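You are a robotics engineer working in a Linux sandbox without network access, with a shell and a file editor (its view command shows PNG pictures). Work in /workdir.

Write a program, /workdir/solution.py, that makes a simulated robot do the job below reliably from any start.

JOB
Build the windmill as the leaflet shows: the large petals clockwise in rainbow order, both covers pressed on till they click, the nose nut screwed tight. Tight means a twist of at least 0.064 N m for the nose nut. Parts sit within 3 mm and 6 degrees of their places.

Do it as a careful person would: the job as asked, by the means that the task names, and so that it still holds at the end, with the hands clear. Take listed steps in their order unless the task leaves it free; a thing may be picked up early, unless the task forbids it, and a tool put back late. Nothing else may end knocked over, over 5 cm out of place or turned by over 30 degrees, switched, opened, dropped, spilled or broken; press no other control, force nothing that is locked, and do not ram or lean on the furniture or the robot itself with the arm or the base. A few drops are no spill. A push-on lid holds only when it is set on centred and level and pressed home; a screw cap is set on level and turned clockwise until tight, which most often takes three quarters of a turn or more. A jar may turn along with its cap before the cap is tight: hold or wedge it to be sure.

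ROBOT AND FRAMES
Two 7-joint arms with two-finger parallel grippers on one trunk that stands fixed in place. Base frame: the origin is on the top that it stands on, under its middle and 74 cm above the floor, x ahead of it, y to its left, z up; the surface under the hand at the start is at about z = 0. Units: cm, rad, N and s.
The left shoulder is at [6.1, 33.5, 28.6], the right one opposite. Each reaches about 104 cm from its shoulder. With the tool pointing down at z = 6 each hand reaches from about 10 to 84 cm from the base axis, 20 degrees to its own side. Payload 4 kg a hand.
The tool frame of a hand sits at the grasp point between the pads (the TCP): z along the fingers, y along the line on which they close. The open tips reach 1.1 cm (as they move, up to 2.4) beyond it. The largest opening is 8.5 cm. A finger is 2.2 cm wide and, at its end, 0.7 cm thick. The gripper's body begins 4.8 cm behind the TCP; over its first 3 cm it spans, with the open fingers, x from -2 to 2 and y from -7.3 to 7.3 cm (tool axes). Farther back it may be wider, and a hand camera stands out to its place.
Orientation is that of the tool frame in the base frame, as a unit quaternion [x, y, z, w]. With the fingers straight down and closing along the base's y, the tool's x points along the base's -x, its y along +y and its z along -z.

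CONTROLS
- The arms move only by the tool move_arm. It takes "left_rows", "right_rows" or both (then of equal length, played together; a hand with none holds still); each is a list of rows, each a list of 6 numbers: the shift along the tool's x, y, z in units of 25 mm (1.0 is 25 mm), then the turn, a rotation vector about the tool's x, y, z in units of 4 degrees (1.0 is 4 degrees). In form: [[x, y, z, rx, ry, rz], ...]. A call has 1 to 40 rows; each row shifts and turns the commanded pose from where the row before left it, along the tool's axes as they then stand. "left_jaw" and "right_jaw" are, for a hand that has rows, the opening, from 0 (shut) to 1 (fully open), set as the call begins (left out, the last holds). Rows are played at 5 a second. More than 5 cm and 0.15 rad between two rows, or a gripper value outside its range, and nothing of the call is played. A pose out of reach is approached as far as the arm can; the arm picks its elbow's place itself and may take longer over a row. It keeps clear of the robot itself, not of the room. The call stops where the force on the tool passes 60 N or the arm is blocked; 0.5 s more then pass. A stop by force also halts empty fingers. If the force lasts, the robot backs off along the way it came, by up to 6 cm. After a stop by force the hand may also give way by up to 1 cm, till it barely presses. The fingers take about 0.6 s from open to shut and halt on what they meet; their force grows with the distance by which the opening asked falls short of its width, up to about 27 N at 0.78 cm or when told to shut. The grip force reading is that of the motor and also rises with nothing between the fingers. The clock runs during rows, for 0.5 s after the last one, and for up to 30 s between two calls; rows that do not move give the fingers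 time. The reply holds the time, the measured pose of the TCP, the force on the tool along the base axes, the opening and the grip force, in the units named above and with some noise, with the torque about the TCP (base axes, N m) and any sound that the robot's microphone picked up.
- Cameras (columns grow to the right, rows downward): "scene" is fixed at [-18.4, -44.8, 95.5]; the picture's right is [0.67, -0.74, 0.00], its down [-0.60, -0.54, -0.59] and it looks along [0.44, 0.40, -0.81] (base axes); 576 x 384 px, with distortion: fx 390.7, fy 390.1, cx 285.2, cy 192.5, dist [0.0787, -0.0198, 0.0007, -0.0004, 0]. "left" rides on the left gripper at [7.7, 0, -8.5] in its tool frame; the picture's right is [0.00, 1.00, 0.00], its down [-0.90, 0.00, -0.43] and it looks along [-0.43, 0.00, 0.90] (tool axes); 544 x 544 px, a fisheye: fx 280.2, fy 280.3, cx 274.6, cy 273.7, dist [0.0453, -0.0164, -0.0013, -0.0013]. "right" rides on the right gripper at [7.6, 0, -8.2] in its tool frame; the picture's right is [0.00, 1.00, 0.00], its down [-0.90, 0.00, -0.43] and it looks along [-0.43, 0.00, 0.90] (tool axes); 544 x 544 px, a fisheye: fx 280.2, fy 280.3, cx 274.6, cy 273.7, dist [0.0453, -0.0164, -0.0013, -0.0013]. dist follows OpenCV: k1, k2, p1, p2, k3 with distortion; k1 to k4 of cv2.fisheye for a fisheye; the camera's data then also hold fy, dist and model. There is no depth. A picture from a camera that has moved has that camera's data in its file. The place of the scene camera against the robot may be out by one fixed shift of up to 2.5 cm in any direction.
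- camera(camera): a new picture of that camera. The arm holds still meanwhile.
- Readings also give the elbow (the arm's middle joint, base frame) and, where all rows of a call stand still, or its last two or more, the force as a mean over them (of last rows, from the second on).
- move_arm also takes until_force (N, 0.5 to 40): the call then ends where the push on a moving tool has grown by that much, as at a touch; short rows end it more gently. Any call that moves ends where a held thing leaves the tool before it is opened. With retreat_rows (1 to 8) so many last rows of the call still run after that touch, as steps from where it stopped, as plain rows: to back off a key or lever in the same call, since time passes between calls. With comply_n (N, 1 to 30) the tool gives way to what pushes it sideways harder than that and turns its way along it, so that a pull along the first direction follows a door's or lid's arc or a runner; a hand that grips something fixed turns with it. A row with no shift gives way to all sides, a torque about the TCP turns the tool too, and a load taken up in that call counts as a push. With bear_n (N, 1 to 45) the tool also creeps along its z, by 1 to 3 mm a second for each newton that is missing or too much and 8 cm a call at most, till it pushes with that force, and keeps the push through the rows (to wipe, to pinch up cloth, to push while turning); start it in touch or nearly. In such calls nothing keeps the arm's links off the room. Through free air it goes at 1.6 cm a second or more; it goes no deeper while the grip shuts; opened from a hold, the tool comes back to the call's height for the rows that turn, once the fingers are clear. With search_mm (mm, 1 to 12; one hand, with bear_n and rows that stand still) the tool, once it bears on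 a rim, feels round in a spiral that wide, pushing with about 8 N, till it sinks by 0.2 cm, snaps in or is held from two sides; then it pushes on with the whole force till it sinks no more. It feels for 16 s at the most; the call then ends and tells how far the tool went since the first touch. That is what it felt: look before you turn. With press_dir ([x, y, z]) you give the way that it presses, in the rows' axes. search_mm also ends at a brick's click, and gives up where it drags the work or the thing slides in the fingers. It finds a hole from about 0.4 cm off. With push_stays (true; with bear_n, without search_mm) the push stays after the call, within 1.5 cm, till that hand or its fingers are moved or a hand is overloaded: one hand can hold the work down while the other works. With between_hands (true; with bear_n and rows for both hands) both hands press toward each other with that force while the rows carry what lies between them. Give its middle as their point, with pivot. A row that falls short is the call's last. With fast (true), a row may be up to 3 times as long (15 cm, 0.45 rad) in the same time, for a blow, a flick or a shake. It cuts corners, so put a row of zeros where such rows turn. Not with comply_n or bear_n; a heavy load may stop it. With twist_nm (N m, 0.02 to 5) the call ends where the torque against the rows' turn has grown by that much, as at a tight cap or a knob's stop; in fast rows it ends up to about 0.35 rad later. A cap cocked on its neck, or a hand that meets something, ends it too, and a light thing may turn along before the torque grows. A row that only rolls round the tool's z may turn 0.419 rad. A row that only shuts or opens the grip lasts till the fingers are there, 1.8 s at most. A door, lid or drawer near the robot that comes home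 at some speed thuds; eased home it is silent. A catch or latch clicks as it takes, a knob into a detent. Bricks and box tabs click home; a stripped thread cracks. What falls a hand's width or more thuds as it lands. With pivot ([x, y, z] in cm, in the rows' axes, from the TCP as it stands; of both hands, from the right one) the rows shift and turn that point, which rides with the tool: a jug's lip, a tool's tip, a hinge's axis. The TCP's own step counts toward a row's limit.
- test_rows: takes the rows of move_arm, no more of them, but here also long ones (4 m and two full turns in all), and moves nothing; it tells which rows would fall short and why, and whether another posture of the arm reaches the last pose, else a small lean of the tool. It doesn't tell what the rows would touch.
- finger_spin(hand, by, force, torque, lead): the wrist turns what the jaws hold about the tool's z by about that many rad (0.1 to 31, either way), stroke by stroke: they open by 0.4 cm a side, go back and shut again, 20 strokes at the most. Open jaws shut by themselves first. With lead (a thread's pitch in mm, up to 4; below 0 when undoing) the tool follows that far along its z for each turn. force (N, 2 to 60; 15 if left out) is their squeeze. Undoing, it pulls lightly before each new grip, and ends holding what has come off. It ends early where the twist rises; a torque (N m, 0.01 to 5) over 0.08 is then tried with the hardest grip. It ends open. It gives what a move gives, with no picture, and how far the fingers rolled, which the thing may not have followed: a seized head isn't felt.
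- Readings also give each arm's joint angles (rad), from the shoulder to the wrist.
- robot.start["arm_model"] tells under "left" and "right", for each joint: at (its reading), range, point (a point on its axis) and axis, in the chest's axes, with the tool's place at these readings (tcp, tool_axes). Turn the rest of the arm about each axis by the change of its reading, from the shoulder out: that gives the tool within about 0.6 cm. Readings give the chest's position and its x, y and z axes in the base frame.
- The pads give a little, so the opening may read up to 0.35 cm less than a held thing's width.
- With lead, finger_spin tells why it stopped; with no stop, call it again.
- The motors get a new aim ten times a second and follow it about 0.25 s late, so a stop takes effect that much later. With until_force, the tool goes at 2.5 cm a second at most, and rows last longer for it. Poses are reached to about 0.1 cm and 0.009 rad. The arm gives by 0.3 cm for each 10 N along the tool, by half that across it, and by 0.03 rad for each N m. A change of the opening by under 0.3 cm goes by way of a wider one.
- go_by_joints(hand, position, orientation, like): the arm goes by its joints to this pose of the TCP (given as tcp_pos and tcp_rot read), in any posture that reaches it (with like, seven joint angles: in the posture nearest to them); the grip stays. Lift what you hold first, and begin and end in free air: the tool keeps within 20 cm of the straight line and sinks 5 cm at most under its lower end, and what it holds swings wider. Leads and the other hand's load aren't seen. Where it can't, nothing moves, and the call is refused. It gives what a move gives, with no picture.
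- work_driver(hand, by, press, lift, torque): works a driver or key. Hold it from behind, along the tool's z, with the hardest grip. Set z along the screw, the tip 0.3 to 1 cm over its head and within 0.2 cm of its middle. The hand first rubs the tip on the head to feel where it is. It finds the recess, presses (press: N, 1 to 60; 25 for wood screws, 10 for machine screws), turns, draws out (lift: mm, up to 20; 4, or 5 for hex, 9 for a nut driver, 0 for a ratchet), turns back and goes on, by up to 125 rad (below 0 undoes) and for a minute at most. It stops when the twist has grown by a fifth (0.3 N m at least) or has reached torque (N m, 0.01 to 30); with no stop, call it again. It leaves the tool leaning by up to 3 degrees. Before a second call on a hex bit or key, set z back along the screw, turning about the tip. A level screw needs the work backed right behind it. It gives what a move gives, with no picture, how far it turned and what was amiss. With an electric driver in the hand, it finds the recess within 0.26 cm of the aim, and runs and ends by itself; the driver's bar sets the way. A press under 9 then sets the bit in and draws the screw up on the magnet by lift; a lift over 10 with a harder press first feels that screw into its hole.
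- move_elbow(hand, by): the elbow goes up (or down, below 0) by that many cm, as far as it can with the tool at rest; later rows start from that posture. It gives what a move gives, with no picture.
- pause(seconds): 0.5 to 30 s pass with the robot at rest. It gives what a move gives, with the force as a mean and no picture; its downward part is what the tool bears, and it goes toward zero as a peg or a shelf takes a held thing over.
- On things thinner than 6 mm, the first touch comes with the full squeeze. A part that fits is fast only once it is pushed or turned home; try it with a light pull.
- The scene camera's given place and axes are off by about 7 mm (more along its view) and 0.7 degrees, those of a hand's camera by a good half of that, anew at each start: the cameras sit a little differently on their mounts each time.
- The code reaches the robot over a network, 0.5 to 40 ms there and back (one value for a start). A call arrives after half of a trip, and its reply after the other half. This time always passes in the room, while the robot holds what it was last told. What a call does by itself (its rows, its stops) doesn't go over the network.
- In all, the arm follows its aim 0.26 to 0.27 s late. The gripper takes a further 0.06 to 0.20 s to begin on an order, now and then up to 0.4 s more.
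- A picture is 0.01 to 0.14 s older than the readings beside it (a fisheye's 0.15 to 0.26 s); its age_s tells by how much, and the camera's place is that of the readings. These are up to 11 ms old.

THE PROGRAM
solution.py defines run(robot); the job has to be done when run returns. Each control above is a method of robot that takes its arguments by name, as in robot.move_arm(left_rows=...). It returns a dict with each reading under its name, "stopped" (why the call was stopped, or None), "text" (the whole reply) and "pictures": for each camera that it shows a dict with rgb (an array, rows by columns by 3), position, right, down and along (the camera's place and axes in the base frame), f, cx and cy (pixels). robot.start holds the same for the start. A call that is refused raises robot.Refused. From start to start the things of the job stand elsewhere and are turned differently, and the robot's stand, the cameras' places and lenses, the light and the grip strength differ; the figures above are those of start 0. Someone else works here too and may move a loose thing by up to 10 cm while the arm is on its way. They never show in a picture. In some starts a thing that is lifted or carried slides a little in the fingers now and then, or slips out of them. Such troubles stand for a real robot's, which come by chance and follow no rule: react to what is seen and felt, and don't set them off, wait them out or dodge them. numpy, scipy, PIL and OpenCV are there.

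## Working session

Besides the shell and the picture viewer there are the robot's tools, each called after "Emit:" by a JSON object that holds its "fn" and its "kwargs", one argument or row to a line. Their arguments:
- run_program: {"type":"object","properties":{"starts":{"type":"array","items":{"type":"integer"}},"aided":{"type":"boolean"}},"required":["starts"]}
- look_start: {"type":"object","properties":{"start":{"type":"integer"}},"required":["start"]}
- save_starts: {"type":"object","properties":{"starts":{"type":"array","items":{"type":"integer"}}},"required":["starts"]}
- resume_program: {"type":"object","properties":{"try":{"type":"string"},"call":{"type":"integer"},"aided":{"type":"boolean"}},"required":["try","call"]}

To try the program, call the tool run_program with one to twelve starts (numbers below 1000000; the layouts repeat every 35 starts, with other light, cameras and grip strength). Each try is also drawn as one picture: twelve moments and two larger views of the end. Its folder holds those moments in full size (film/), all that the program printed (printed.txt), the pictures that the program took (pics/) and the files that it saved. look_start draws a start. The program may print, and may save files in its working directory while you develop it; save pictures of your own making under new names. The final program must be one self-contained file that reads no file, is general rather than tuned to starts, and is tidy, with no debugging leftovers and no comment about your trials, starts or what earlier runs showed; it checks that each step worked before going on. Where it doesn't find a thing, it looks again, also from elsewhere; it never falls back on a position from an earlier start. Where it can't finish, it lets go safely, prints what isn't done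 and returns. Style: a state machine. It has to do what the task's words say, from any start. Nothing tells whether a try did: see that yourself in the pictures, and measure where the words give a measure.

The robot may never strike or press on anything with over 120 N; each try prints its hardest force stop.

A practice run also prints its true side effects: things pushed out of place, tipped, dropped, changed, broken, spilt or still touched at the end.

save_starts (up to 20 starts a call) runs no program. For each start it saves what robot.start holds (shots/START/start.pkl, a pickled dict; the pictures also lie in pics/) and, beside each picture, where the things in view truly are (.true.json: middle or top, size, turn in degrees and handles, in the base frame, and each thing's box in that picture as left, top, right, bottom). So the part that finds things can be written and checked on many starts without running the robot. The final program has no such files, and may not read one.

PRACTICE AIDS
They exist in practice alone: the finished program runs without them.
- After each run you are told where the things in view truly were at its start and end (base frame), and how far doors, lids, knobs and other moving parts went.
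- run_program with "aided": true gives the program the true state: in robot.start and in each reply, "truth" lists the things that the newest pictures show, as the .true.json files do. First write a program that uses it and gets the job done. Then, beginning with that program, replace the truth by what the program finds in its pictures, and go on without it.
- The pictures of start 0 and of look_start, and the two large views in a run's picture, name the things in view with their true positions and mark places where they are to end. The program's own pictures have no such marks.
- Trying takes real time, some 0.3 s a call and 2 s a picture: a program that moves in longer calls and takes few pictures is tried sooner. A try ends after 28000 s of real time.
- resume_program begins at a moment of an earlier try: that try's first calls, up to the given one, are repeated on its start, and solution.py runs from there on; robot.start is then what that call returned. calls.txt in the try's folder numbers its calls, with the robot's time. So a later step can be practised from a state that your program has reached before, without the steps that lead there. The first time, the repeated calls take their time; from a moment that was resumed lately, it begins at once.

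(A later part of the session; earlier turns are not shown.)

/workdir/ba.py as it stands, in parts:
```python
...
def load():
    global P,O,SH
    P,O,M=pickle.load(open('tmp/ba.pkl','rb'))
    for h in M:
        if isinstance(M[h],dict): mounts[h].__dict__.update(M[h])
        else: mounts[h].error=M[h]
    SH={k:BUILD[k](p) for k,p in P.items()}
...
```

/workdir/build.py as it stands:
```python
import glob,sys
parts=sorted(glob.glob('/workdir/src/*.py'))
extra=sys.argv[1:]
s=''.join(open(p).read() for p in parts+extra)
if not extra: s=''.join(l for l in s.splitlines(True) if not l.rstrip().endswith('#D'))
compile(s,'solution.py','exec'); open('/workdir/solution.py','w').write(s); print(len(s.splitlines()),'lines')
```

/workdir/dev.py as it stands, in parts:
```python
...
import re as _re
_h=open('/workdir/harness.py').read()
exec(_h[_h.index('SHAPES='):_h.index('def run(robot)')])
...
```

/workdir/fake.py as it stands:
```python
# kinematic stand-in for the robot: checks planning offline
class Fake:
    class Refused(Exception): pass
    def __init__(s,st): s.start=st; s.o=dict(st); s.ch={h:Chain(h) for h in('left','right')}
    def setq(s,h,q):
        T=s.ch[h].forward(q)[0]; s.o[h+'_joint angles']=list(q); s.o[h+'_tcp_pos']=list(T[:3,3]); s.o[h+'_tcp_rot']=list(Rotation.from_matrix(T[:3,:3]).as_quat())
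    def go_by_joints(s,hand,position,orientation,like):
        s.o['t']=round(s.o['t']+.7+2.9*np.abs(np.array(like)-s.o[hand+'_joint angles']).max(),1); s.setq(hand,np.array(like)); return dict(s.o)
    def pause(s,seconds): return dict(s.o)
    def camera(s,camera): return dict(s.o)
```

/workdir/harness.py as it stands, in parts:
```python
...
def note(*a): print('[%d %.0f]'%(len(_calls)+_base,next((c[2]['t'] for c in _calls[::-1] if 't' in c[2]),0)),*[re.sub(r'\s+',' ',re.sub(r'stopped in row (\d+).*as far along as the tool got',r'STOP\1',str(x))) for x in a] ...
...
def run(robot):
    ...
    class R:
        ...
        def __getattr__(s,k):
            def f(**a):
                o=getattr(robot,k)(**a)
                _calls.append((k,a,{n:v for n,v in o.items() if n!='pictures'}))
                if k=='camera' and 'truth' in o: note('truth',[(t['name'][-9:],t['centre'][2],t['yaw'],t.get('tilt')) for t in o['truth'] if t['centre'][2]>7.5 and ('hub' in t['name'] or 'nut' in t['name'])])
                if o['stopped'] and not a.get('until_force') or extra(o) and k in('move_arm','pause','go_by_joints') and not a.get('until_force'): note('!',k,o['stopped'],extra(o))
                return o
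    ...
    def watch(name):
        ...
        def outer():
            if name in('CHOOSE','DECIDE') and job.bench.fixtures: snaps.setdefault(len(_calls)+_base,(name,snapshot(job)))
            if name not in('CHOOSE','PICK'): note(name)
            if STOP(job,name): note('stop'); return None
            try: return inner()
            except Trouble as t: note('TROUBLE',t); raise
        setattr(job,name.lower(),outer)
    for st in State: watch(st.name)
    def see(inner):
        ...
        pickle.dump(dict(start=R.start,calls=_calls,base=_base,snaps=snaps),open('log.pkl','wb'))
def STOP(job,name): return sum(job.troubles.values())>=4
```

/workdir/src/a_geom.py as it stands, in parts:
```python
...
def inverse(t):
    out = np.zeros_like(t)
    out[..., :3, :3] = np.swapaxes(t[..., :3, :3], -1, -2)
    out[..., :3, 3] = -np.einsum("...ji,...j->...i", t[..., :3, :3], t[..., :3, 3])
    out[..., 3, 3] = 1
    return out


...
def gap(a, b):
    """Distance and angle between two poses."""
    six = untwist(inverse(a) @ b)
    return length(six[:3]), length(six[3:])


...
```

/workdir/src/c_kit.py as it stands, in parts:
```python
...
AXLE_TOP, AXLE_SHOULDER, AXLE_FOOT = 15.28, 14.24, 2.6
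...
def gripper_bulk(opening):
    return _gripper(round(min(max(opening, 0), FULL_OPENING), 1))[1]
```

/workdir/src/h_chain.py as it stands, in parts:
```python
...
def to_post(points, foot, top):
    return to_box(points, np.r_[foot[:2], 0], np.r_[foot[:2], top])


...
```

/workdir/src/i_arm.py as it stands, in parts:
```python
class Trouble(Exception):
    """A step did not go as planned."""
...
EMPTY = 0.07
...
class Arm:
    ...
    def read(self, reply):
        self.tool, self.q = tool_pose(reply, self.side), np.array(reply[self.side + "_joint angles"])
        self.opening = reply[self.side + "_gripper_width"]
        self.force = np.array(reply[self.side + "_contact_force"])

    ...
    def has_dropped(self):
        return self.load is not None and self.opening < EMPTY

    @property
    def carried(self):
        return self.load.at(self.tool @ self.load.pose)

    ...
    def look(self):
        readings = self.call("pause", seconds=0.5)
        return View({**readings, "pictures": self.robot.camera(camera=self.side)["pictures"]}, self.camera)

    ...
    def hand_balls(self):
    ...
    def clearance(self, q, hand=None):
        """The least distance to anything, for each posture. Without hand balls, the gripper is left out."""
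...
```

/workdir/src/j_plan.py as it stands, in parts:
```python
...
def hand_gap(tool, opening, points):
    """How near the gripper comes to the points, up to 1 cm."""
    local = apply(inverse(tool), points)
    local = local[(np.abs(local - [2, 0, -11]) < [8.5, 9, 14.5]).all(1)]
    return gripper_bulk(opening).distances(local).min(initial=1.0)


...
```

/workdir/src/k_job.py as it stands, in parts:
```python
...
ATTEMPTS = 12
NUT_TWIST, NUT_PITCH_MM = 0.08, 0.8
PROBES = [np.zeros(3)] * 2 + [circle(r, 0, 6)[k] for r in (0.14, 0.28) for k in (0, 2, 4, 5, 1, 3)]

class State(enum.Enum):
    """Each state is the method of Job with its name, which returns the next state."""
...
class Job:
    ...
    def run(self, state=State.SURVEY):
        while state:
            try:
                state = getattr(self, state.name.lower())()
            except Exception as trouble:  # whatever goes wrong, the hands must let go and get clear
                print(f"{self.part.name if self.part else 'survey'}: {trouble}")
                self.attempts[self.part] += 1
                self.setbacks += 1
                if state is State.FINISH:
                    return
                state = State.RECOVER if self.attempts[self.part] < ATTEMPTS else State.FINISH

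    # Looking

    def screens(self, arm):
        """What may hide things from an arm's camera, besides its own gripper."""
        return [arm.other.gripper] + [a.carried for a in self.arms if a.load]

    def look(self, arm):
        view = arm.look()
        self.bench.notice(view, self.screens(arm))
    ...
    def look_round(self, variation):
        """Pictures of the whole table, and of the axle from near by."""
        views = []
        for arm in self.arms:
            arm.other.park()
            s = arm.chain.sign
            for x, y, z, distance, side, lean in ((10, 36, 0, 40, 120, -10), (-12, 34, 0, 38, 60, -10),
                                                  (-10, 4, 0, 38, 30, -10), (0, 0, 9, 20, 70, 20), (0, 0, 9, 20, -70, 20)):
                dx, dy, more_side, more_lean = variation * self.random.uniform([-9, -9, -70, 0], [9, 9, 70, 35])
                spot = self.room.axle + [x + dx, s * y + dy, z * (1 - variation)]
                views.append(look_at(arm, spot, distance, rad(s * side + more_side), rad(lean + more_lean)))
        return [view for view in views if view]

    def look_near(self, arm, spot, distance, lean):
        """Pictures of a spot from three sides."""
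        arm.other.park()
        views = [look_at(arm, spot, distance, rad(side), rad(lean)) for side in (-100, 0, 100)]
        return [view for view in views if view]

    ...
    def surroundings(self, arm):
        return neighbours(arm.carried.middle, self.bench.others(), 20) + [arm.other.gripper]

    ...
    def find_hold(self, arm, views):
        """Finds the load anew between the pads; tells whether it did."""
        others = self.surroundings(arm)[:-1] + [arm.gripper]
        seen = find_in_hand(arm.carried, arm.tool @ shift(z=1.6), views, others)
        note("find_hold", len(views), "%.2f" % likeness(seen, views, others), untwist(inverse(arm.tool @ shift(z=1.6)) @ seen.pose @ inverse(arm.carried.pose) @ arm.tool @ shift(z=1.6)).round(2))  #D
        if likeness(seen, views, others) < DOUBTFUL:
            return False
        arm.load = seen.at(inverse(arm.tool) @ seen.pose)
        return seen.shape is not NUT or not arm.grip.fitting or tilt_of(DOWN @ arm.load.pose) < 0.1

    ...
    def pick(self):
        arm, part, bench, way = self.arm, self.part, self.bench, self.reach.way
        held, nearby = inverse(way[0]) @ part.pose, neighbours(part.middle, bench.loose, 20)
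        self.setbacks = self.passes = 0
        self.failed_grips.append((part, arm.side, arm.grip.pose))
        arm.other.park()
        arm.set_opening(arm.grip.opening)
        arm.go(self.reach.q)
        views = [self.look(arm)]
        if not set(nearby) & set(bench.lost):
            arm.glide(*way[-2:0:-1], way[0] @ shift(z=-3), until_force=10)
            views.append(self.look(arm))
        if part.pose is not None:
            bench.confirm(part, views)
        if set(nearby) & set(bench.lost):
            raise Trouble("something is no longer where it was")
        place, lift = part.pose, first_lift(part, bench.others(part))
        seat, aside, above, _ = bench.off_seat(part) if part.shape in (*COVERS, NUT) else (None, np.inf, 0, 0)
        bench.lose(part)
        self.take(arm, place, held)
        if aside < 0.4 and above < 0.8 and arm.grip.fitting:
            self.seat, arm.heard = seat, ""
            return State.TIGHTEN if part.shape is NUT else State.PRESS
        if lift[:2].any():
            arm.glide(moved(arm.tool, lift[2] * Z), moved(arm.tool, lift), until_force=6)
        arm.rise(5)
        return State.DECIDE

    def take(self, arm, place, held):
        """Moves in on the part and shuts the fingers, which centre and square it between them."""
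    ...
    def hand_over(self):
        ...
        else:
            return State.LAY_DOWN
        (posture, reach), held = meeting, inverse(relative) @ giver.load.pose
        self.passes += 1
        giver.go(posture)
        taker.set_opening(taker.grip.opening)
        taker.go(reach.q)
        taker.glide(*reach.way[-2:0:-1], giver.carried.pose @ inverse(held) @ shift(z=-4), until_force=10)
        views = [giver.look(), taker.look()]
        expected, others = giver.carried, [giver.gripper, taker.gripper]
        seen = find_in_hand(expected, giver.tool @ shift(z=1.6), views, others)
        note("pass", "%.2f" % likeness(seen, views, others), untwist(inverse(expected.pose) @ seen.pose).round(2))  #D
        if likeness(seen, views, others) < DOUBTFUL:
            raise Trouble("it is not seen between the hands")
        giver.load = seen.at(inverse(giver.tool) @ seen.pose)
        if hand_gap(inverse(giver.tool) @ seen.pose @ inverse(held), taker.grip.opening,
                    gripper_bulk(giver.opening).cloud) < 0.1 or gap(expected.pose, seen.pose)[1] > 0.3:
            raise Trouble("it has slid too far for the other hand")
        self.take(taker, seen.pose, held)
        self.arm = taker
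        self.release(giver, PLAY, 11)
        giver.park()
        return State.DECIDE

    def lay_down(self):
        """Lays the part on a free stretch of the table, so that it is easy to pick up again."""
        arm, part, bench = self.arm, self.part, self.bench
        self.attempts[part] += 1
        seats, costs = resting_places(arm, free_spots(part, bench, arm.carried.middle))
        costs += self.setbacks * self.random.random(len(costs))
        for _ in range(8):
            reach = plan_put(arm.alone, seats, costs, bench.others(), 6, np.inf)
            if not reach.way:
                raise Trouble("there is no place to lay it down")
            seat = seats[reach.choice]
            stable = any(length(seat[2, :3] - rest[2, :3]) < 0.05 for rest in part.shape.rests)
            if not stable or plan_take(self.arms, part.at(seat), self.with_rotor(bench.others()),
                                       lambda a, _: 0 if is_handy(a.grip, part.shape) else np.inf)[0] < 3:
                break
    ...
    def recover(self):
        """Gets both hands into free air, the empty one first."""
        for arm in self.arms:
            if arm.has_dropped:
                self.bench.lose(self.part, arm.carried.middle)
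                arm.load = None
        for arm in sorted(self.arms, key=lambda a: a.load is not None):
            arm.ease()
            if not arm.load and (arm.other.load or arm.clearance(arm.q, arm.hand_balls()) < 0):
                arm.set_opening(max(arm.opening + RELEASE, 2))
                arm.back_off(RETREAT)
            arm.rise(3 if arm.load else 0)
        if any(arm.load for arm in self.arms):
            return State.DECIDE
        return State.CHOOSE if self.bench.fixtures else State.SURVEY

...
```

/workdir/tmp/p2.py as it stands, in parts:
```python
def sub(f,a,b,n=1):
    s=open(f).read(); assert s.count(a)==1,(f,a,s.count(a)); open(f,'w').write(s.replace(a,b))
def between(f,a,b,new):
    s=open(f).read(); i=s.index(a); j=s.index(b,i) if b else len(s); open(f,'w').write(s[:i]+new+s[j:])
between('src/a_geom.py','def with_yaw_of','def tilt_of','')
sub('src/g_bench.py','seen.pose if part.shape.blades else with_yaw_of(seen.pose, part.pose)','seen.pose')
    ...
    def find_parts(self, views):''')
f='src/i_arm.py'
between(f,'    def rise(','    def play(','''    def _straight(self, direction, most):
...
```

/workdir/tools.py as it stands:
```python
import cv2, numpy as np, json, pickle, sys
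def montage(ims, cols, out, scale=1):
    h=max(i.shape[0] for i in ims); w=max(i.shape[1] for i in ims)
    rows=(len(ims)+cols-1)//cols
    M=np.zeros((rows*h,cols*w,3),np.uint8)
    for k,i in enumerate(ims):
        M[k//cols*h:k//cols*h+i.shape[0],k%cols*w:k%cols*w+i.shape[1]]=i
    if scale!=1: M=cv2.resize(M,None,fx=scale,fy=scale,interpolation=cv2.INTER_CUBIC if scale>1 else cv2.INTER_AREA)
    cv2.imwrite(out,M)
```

```bash
cd /workdir && cat > tmp/p3.py <<'E'
exec(open('tmp/p2.py').read().split("between('src/a_geom.py'")[0])
f='src/k_job.py'
sub(f,'''                self.attempts[self.part] += 1
                self.setbacks += 1
                if state is State.FINISH:
                    return
                state = State.RECOVER if self.attempts[self.part] < ATTEMPTS else State.FINISH
''','''                if state is State.FINISH:
                    return
                if state in (State.PICK, State.HAND_OVER, State.INSERT):
                    self.blame_grip()
                self.attempts[self.part] += 1
                self.setbacks += 1
                state = State.RECOVER if self.attempts[self.part] < ATTEMPTS else State.FINISH

    def blame_grip(self):
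        """Makes the present grip, and those like it, a worse choice for this part from now on."""
        self.failed_grips.append((self.part, self.arm.side, self.arm.grip.pose))
''')
sub(f,'''        self.failed_grips.append((part, arm.side, arm.grip.pose))
''','')
sub(f,'''        self.attempts[part] += 1
        seats''','''        self.attempts[part] += 1
        if not self.clearing:
            self.blame_grip()
        seats''')
between(f,'            for x, y, z, distance, side, lean in','                dx, dy','''            for x, y, z, distance, side, lean in OUTLOOKS:
''')
sub(f,'''PROBES = ''','''# Where the left hand looks, the right one opposite: a spot from the axle's foot, a distance, a side and a lean.
OUTLOOKS = [(10, 36, 0, 40, 120, -10), (-12, 34, 0, 38, 60, -10), (-10, 4, 0, 38, 30, -10),
            (0, 0, 9, 20, 70, 20), (0, 0, 9, 20, -70, 20)]
# The offsets at which a part is tried, one after the other, where it catches.
PROBES = ''')
sub(f,'for side in (-100, 0, 100)]','for side in (-70, 70, 180)]')
sub(f,'''(arm.other.load or arm.clearance(arm.q, arm.hand_balls()) < 0):''','''arm.clearance(arm.q, arm.hand_balls()) < 0:''')
sub(f,'''        others = self.surroundings(arm)[:-1] + [arm.gripper]
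''','''        others = self.surroundings(arm) + [arm.gripper]
''')
between(f,'        views = [giver.look(), taker.look()]','        self.arm = taker','''        expected = giver.load.pose
        if not self.find_hold(giver, [giver.look(), taker.look()]):
            raise Trouble("it is not seen between the hands")
        room = hand_gap(giver.load.pose @ inverse(held), taker.grip.opening, gripper_bulk(giver.opening).cloud)
        if room < 0.1 or gap(expected, giver.load.pose)[1] > 0.3:
            raise Trouble("it has slid too far for the other hand")
        self.take(taker, giver.carried.pose, held)
''')
f='src/i_arm.py'
sub(f,'''        return self.load is not None and self.opening < EMPTY
''','''        """Whether the fingers that should hold the load have shut on nothing, or on the axle."""
        if self.load is None:
            return False
        at_axle = to_post(self.tool[:3, 3], self.room.axle, AXLE_TOP) < 2.5
        return self.opening < (max(self.grip.width - 0.9, EMPTY) if at_axle else EMPTY)
''')
f='harness.py'
sub(f,"STOP(job,name): return sum(job.troubles.values())>=4","STOP(job,name): return job.attempts[job.part]>=6 and name!='FINISH'")
sub(f,"            except Trouble as t: note('TROUBLE',t); raise\n","            except Trouble as t: note('TROUBLE',t); raise\n            except Exception: note(traceback.format_exc()); raise\n")
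sub(f,"if name not in('CHOOSE','PICK'): note(name)","if name not in('CHOOSE','PICK','DECIDE','LET_GO'): note(name)")
sub(f,"if o['stopped'] and not a.get('until_force') or extra(o) and k in('move_arm','pause','go_by_joints') and not a.get('until_force'): note('!',k,o['stopped'],extra(o))",
 "if k!='finger_spin' and [l for l in extra(o) if k!='camera' and not(a.get('until_force') and l.startswith('stopped') and 'push' in l)]: note('!',k,extra(o))")
E
python3 tmp/p3.py; python3 -c "
import pickle
L=pickle.load(open('runs/013_start16/log.pkl','rb'))
import re
print({re.sub(r'\d+','N',c[2]['stopped']) for c in L['calls'] if c[2]['stopped']})
print([l for l in [c for c in L['calls'] if c[2]['stopped']][0][2]['text'].split('\n') if l.startswith('stop')])"; python3 build.py harness.py; awk 'length>120 && !/#D/ {print FILENAME": "FNR": "length}' src/*.py
```

```text
{'the twist at the wrist rose to the torque asked for', "stopped in row N (left hand): the force on the tool changed by as much as was asked; the commanded pose now lies on the row's line, as far along as the tool got", "stopped in row N (right hand): the force on the tool changed by as much as was asked; the commanded pose now lies on the row's line, as far along as the tool got"}
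["stopped in row 6 (right hand): the force on the tool changed by as much as was asked; the commanded pose now lies on the row's line, as far along as the tool got"]
2504 lines
```

```bash
cd /workdir && ls && wc -l src/*.py harness.py dev.py build.py fake.py && cat harness.py && cat dev.py && cat build.py
```

```text
ba.py
build.py
dev.py
ex1.py
ex2.py
ex3.py
ex4.py
ex_common.py
fake.py
fit0.py
harness.py
kin0.py
kin1.py
lib0.py
ortho.py
pics
planeview.py
runs
shots
solution.py
src
start0
tmp
tools.py
    97 src/a_geom.py
   132 src/b_shape.py
   122 src/c_kit.py
   157 src/d_view.py
   215 src/e_fit.py
   222 src/f_find.py
   192 src/g_bench.py
   152 src/h_chain.py
   298 src/i_arm.py
   330 src/j_plan.py
   512 src/k_job.py
    75 harness.py
   105 dev.py
     6 build.py
    10 fake.py
  2625 total


# ---- development harness ----
import pickle,time,os,re,traceback
RESUMES=[('011_start16',386)]
_log=open('notes.txt','w'); _calls=[]
def note(*a): print('[%d %.0f]'%(len(_calls)+_base,next((c[2]['t'] for c in _calls[::-1] if 't' in c[2]),0)),*[re.sub(r'\s+',' ',re.sub(r'stopped in row (\d+).*as far along as the tool got',r'STOP\1',str(x))) for x in a],file=_log,flush=True)
def extra(r): return [l for l in r['text'].split('\n') if not re.match(r'(t:|left_|right_|chest|head pan|truth|left joints allow|right joints allow)',l)]
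_base=0
np.set_printoptions(precision=3,suppress=True,linewidth=190)
SHAPES={k:v for k,v in globals().items() if isinstance(v,Shape)}
def snapshot(job):
    b=job.bench; ix=b.parts.index; nm={id(v):k for k,v in SHAPES.items()}
    return dict(fx=[(t.name,nm[id(t.shape)],t.colour,t.pose) for t in b.fixtures],parts=[p.pose for p in b.parts],built=[ix(p) for p in b.built],
      sockets={ix(p):k for p,k in b.sockets.items()},last={ix(p):k for p,k in b.last_seen.items()},clear=[ix(p) for p in job.clear_of_rotor],top=job.room.rotor_top,
      part=ix(job.part) if job.part else None,arm=job.arms.index(job.arm) if job.arm else None,clearing=job.clearing,
      arms=[(a.camera.mount,a.load.pose if a.load else None,dict(vars(a.grip)) if a.grip else None) for a in job.arms])
def restore(job,d):
    b=job.bench
    b.fixtures=[Thing(n,SHAPES[s],c,p) for n,s,c,p in d['fx']]; b.axle,b.leaflet=b.fixtures[1:3]
    for p,q in zip(b.parts,d['parts']): b.place(p,q)
    b.built=[b.parts[i] for i in d['built']]; b.sockets={b.parts[i]:k for i,k in d['sockets'].items()}; b.last_seen={b.parts[i]:k for i,k in d['last'].items()}
    job.clear_of_rotor={b.parts[i] for i in d['clear']}; job.room.rotor_top=d['top']; job.room.axle=b.foot; job.room.leaflet=b.leaflet.pose
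    job.part=None if d['part'] is None else b.parts[d['part']]; job.arm=None if d['arm'] is None else job.arms[d['arm']]; job.clearing=d['clearing']
    for a,(m,l,g) in zip(job.arms,d['arms']):
        a.camera.mount=m; a.load=None if l is None else job.part.at(l); a.grip=g and Grip(**g)
def run(robot):
    global _base
    snaps={}
    class R:
        Refused=robot.Refused; start=robot.start
        def __getattr__(s,k):
            def f(**a):
                o=getattr(robot,k)(**a)
                _calls.append((k,a,{n:v for n,v in o.items() if n!='pictures'}))
                if k=='camera' and 'truth' in o: note('truth',[(t['name'][-9:],t['centre'][2],t['yaw'],t.get('tilt')) for t in o['truth'] if t['centre'][2]>7.5 and ('hub' in t['name'] or 'nut' in t['name'])])
                if k!='finger_spin' and [l for l in extra(o) if k!='camera' and not(a.get('until_force') and l.startswith('stopped') and 'push' in l)]: note('!',k,extra(o))
                return o
            return f
    state=State.SURVEY
    RESUME=None
    if robot.start['t']>1:
        import glob
        for run_,n in RESUMES:
            o=pickle.load(open(f'/workdir/runs/{run_}/log.pkl','rb')); c=[c[2] for c in o['calls'][:n-o['base']] if 't' in c[2]][-1]
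            if all(length(np.subtract(c[k],robot.start[k]))<.6 for k in('left_tcp_pos','right_tcp_pos')): RESUME=run_,n
        old=pickle.load(open(f'/workdir/runs/{RESUME[0]}/log.pkl','rb')); R.start=old['start']; _base=RESUME[1]
        job=Job(R()); name,d=old['snaps'][RESUME[1]]; restore(job,d); state=State[name]
        for a in job.arms: a.read(robot.start)
    else: job=Job(R())
    def watch(name):
        inner=getattr(job,name.lower())
        def outer():
            if name in('CHOOSE','DECIDE') and job.bench.fixtures: snaps.setdefault(len(_calls)+_base,(name,snapshot(job)))
            if name not in('CHOOSE','PICK','DECIDE','LET_GO'): note(name)
            if STOP(job,name): note('stop'); return None
            try: return inner()
            except Trouble as t: note('TROUBLE',t); raise
            except Exception: note(traceback.format_exc()); raise
        setattr(job,name.lower(),outer)
    for st in State: watch(st.name)
    def see(inner):
        def outer(arm):
            v=inner(arm)
            if job.bench.fixtures: snaps[-len(_calls)-_base]=('LOOK',snapshot(job))
            return v
        return outer
    Arm.look=see(Arm.look)
    t0=time.time()
    try: job.run(state)
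    except Exception: note(traceback.format_exc()); print(traceback.format_exc()[-600:])
    finally:
        note('real %.0f cpu %.0f'%(time.time()-t0,time.process_time()))
        pickle.dump(dict(start=R.start,calls=_calls,base=_base,snaps=snaps),open('log.pkl','wb'))
def STOP(job,name): return job.attempts[job.part]>=6 and name!='FINISH'
import glob,pickle,json,time,sys,os
for f in sorted(glob.glob('/workdir/src/*.py')): exec(compile(open(f).read(),f,'exec'))
from tools import montage
np.set_printoptions(precision=3,suppress=True,linewidth=190)
PAL=np.array([[150,120,80],[255,180,220],[80,50,30],[255,255,255],[0,0,0],[255,0,0],[255,140,0],[255,255,0],[0,200,0],[0,160,160],[0,80,255],[160,0,255]],np.uint8)[:,::-1]
def truth(s):
    th={}
    for c in ('scene','left','right'):
        for t in json.load(open(f'shots/{s}/pics/000_{c}.true.json'))['things']: th[(t['name'],tuple(t['centre']))]=t
    return list(th.values())
def start(s): return pickle.load(open(f'shots/{s}/start.pkl','rb'))
def survey(path):
    log=pickle.load(open(path,'rb'))
    cams={s:Camera(log[0],s) for s in('left','right')}
    first=[View(log[0],cams[s]) for s in cams]
    for v in first: mount_from_fingers(v)
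    return first,[View(e,cams[next(iter(e['pictures']))]) for e in log[1:]]
def draw(v,things,spot=None,half=None,zoom=2,gain=1.4):
    im=cv2.resize(np.clip(v.rgb[...,::-1]*float(gain),0,255).astype(np.uint8),None,fx=zoom,fy=zoom,interpolation=cv2.INTER_CUBIC)
    for t in things:
        ch,_=visible_edges(t,v,[o for o in things if o is not t])
        for p in v.pixels(apply(t.pose,t.shape.points[ch])): cv2.circle(im,tuple(np.round((p+.5)*zoom-.5).astype(int)),0,(255,0,255) if t.colour in(GREEN,YELLOW,WHITE,TEAL) else (0,255,0))
    if spot is not None:
        c=np.clip((v.pixels(np.array(spot,float))*zoom).astype(int),half,544*zoom-half); im=im[c[1]-half:c[1]+half,c[0]-half:c[0]+half]
    return im
def zyx(T): return np.degrees(Rotation.from_matrix(T[:3,:3]).as_euler('ZYX')).round(0)
def world(path,cache=True):
    "bench+arms from a survey log"
    pk=path.replace('.pkl','_w.pkl'); st=pickle.load(open(path,'rb'))[0]
    exec(open('/workdir/fake.py').read(),globals())
    R=Fake(st); room=Room(); L,Rt=Arm(R,'left',room),Arm(R,'right',room); L.other,Rt.other=Rt,L
    b=Bench()
    if cache and os.path.exists(pk):
        fx,ps,m=pickle.load(open(pk,'rb'))
        b.fixtures=[Thing(n,sh,c,p) for (n,sh,c),p in zip([('cradle',CRADLE,None),('axle',AXLE,None),('leaflet',LEAFLET,None),('rack',LARGE_RACK,BROWN),('rack',LARGE_RACK,BROWN),('rack',SMALL_RACK,BROWN)],fx)]
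        b.axle,b.leaflet=b.fixtures[1:3]
        for p,q in zip(b.parts,ps): p.pose=q
    else:
        first,views=survey(path); b.calibrate(find_cradle(first),first+views); b.find_parts(b.parts,first+views); m=[v.camera.mount for v in first]
        pickle.dump(([f.pose for f in b.fixtures],[p.pose for p in b.parts],m),open(pk,'wb'))
    L.camera.mount,Rt.camera.mount=m; room.axle=b.foot; room.leaflet=b.leaflet.pose
    return b,L,Rt,room
AX={0:(34,-3),1:(34,-8),2:(34,-13),3:(29,22),4:(34,17),5:(34,-3),6:(34,-3),7:(29,2),8:(34,-8),9:(34,-23),10:(34,-3),11:(34,-13),12:(34,-3),13:(34,7),14:(29,2),15:(34,17),16:(34,17),17:(29,-18),18:(34,17),19:(34,-13),20:(34,7),21:(34,-3),22:(34,-18),23:(34,17),24:(34,-3)}
def true_world(s):
    exec(open('/workdir/fake.py').read(),globals())
    R=Fake(start(s)); room=Room(); L,Rt=Arm(R,'left',room),Arm(R,'right',room); L.other,Rt.other=Rt,L
    b=Bench(); A=shift(*AX[s])
    b.fixtures=[Thing('cradle',CRADLE,None,A),Thing('axle',AXLE,None,A),Thing('leaflet',LEAFLET,None,A@shift(30,28)),Thing('rack',LARGE_RACK,BROWN,A@shift(-.5,19)),Thing('rack',LARGE_RACK,BROWN,A@shift(-.5,-19)),Thing('rack',SMALL_RACK,BROWN,A@shift(14.5,-17)@turn(Z*np.pi/2))]
    b.axle,b.leaflet=b.fixtures[1:3]; room.axle=b.foot; room.leaflet=b.leaflet.pose
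    sh={'axle collar':COLLAR,'large hub':LARGE_HUB,'large petal':LARGE_PETAL,'small hub':SMALL_HUB,'small petal':SMALL_PETAL,'large hub cover':LARGE_COVER,'small hub cover':SMALL_COVER,'nose nut':NUT}
    odd=[]
    for t in truth(s):
        if t['name'] not in sh: continue
        S=sh[t['name']]; T=turn(Z*rad(t['yaw']))
        if S.blades:
            if abs(t['tilt']-(38.5 if S is LARGE_PETAL else 81))<1.6: T=T@S.rests[0]
            elif t['tilt']<5: T=T@turn(Y*rad(t['tilt']))
            else: odd.append((t['name'],t['tilt'])); continue
        T=moved(T,np.array(t['centre'])-apply(T,S.middle))
        if not S.blades: T[2,3]=0
        next(p for p in b.parts if p.shape is S and p.pose is None).pose=T
    for a in (L,Rt): a.park()
    return b,L,Rt,room,odd
def sketch(b,part,half=22,k=8,tool=None,opening=2):
    im=np.full((2*half*k,2*half*k,3),(90,130,160),np.uint8); c=part.middle
    def px(p): return np.round(np.c_[c[1]-p[:,1]+half,c[0]-p[:,0]+half]*k).astype(np.int32)
    for t in sorted(b.others(),key=lambda t:t.middle[2]):
        col=(120,120,120) if t.colour is None else tuple(map(int,PAL[t.colour]))
        if t is part: col=(255,0,255)
        for sld in t.shape.solids+t.shape.blades:
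            h=cv2.convexHull(px(apply(t.pose,sld))); cv2.fillPoly(im,[h],col); cv2.polylines(im,[h],True,(0,0,0))
    if tool is not None:
        for sld in gripper_bulk(opening).solids: cv2.polylines(im,[cv2.convexHull(px(apply(tool,sld)))],True,(255,255,0))
    return im

# ---- replay of a harness run ----
import re as _re
_h=open('/workdir/harness.py').read()
exec(_h[_h.index('SHAPES='):_h.index('def run(robot)')])
class Replay:
    def __init__(s,run):
        s.dir=f'/workdir/runs/{run}'; s.log=pickle.load(open(s.dir+'/log.pkl','rb')); s.base=s.log['base']
        class R: start=s.log['start']; Refused=Exception
        s.job=Job(R()); s.bench=s.job.bench
        s.shots=[k+1+s.base for k,c in enumerate(s.log['calls']) if c[0]=='camera']
        s.files=sorted(glob.glob(s.dir+'/pics/*.png'),key=lambda f:int(f.split('/')[-1].split('_')[0])); s.files=s.files[len(s.files)-len(s.shots):]
    def call(s,n): return s.log['calls'][n-1-s.base]
    def at(s,n,look=True):
        sn=s.log['snaps']; k=-n if look and -n in sn else max(k for k in sn if 0<k<=n)
        restore(s.job,sn[k][1])
        r=next(c[2] for c in s.log['calls'][:n-s.base][::-1] if 't' in c[2])
        for a in s.job.arms: a.read(r)
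        return s.job
    def view(s,n):
        name,args,_=s.call(n); side=args['camera']
        f=s.files[s.shots.index(n)]; assert side in f
        pic=json.load(open(f[:-4]+'.json')); pic['rgb']=cv2.imread(f)[...,::-1]
        arm=s.job.arms[side=='right']
        return View({**s.call(n-1)[2],'pictures':{side:pic}},arm.camera)
    def arm(s,n): return s.job.arms[s.call(n)[1]['camera']=='right']
def crop(v,things,spot,half=200,zoom=3,gain=1.3): return draw(v,things,spot,half,zoom,gain)
def save(ims,name='tmp/v.png',cols=4):
    h=max(i.shape[0] for i in ims); w=max(i.shape[1] for i in ims); ims=[cv2.copyMakeBorder(i,0,h-i.shape[0],0,w-i.shape[1],0) for i in ims]
    cols=min(cols,len(ims)); ims+=[np.zeros_like(ims[0])]*(-len(ims)%cols)
    cv2.imwrite(name,np.vstack([np.hstack(ims[i:i+cols]) for i in range(0,len(ims),cols)]))
import glob,sys
parts=sorted(glob.glob('/workdir/src/*.py'))
extra=sys.argv[1:]
s=''.join(open(p).read() for p in parts+extra)
if not extra: s=''.join(l for l in s.splitlines(True) if not l.rstrip().endswith('#D'))
compile(s,'solution.py','exec'); open('/workdir/solution.py','w').write(s); print(len(s.splitlines()),'lines')
```

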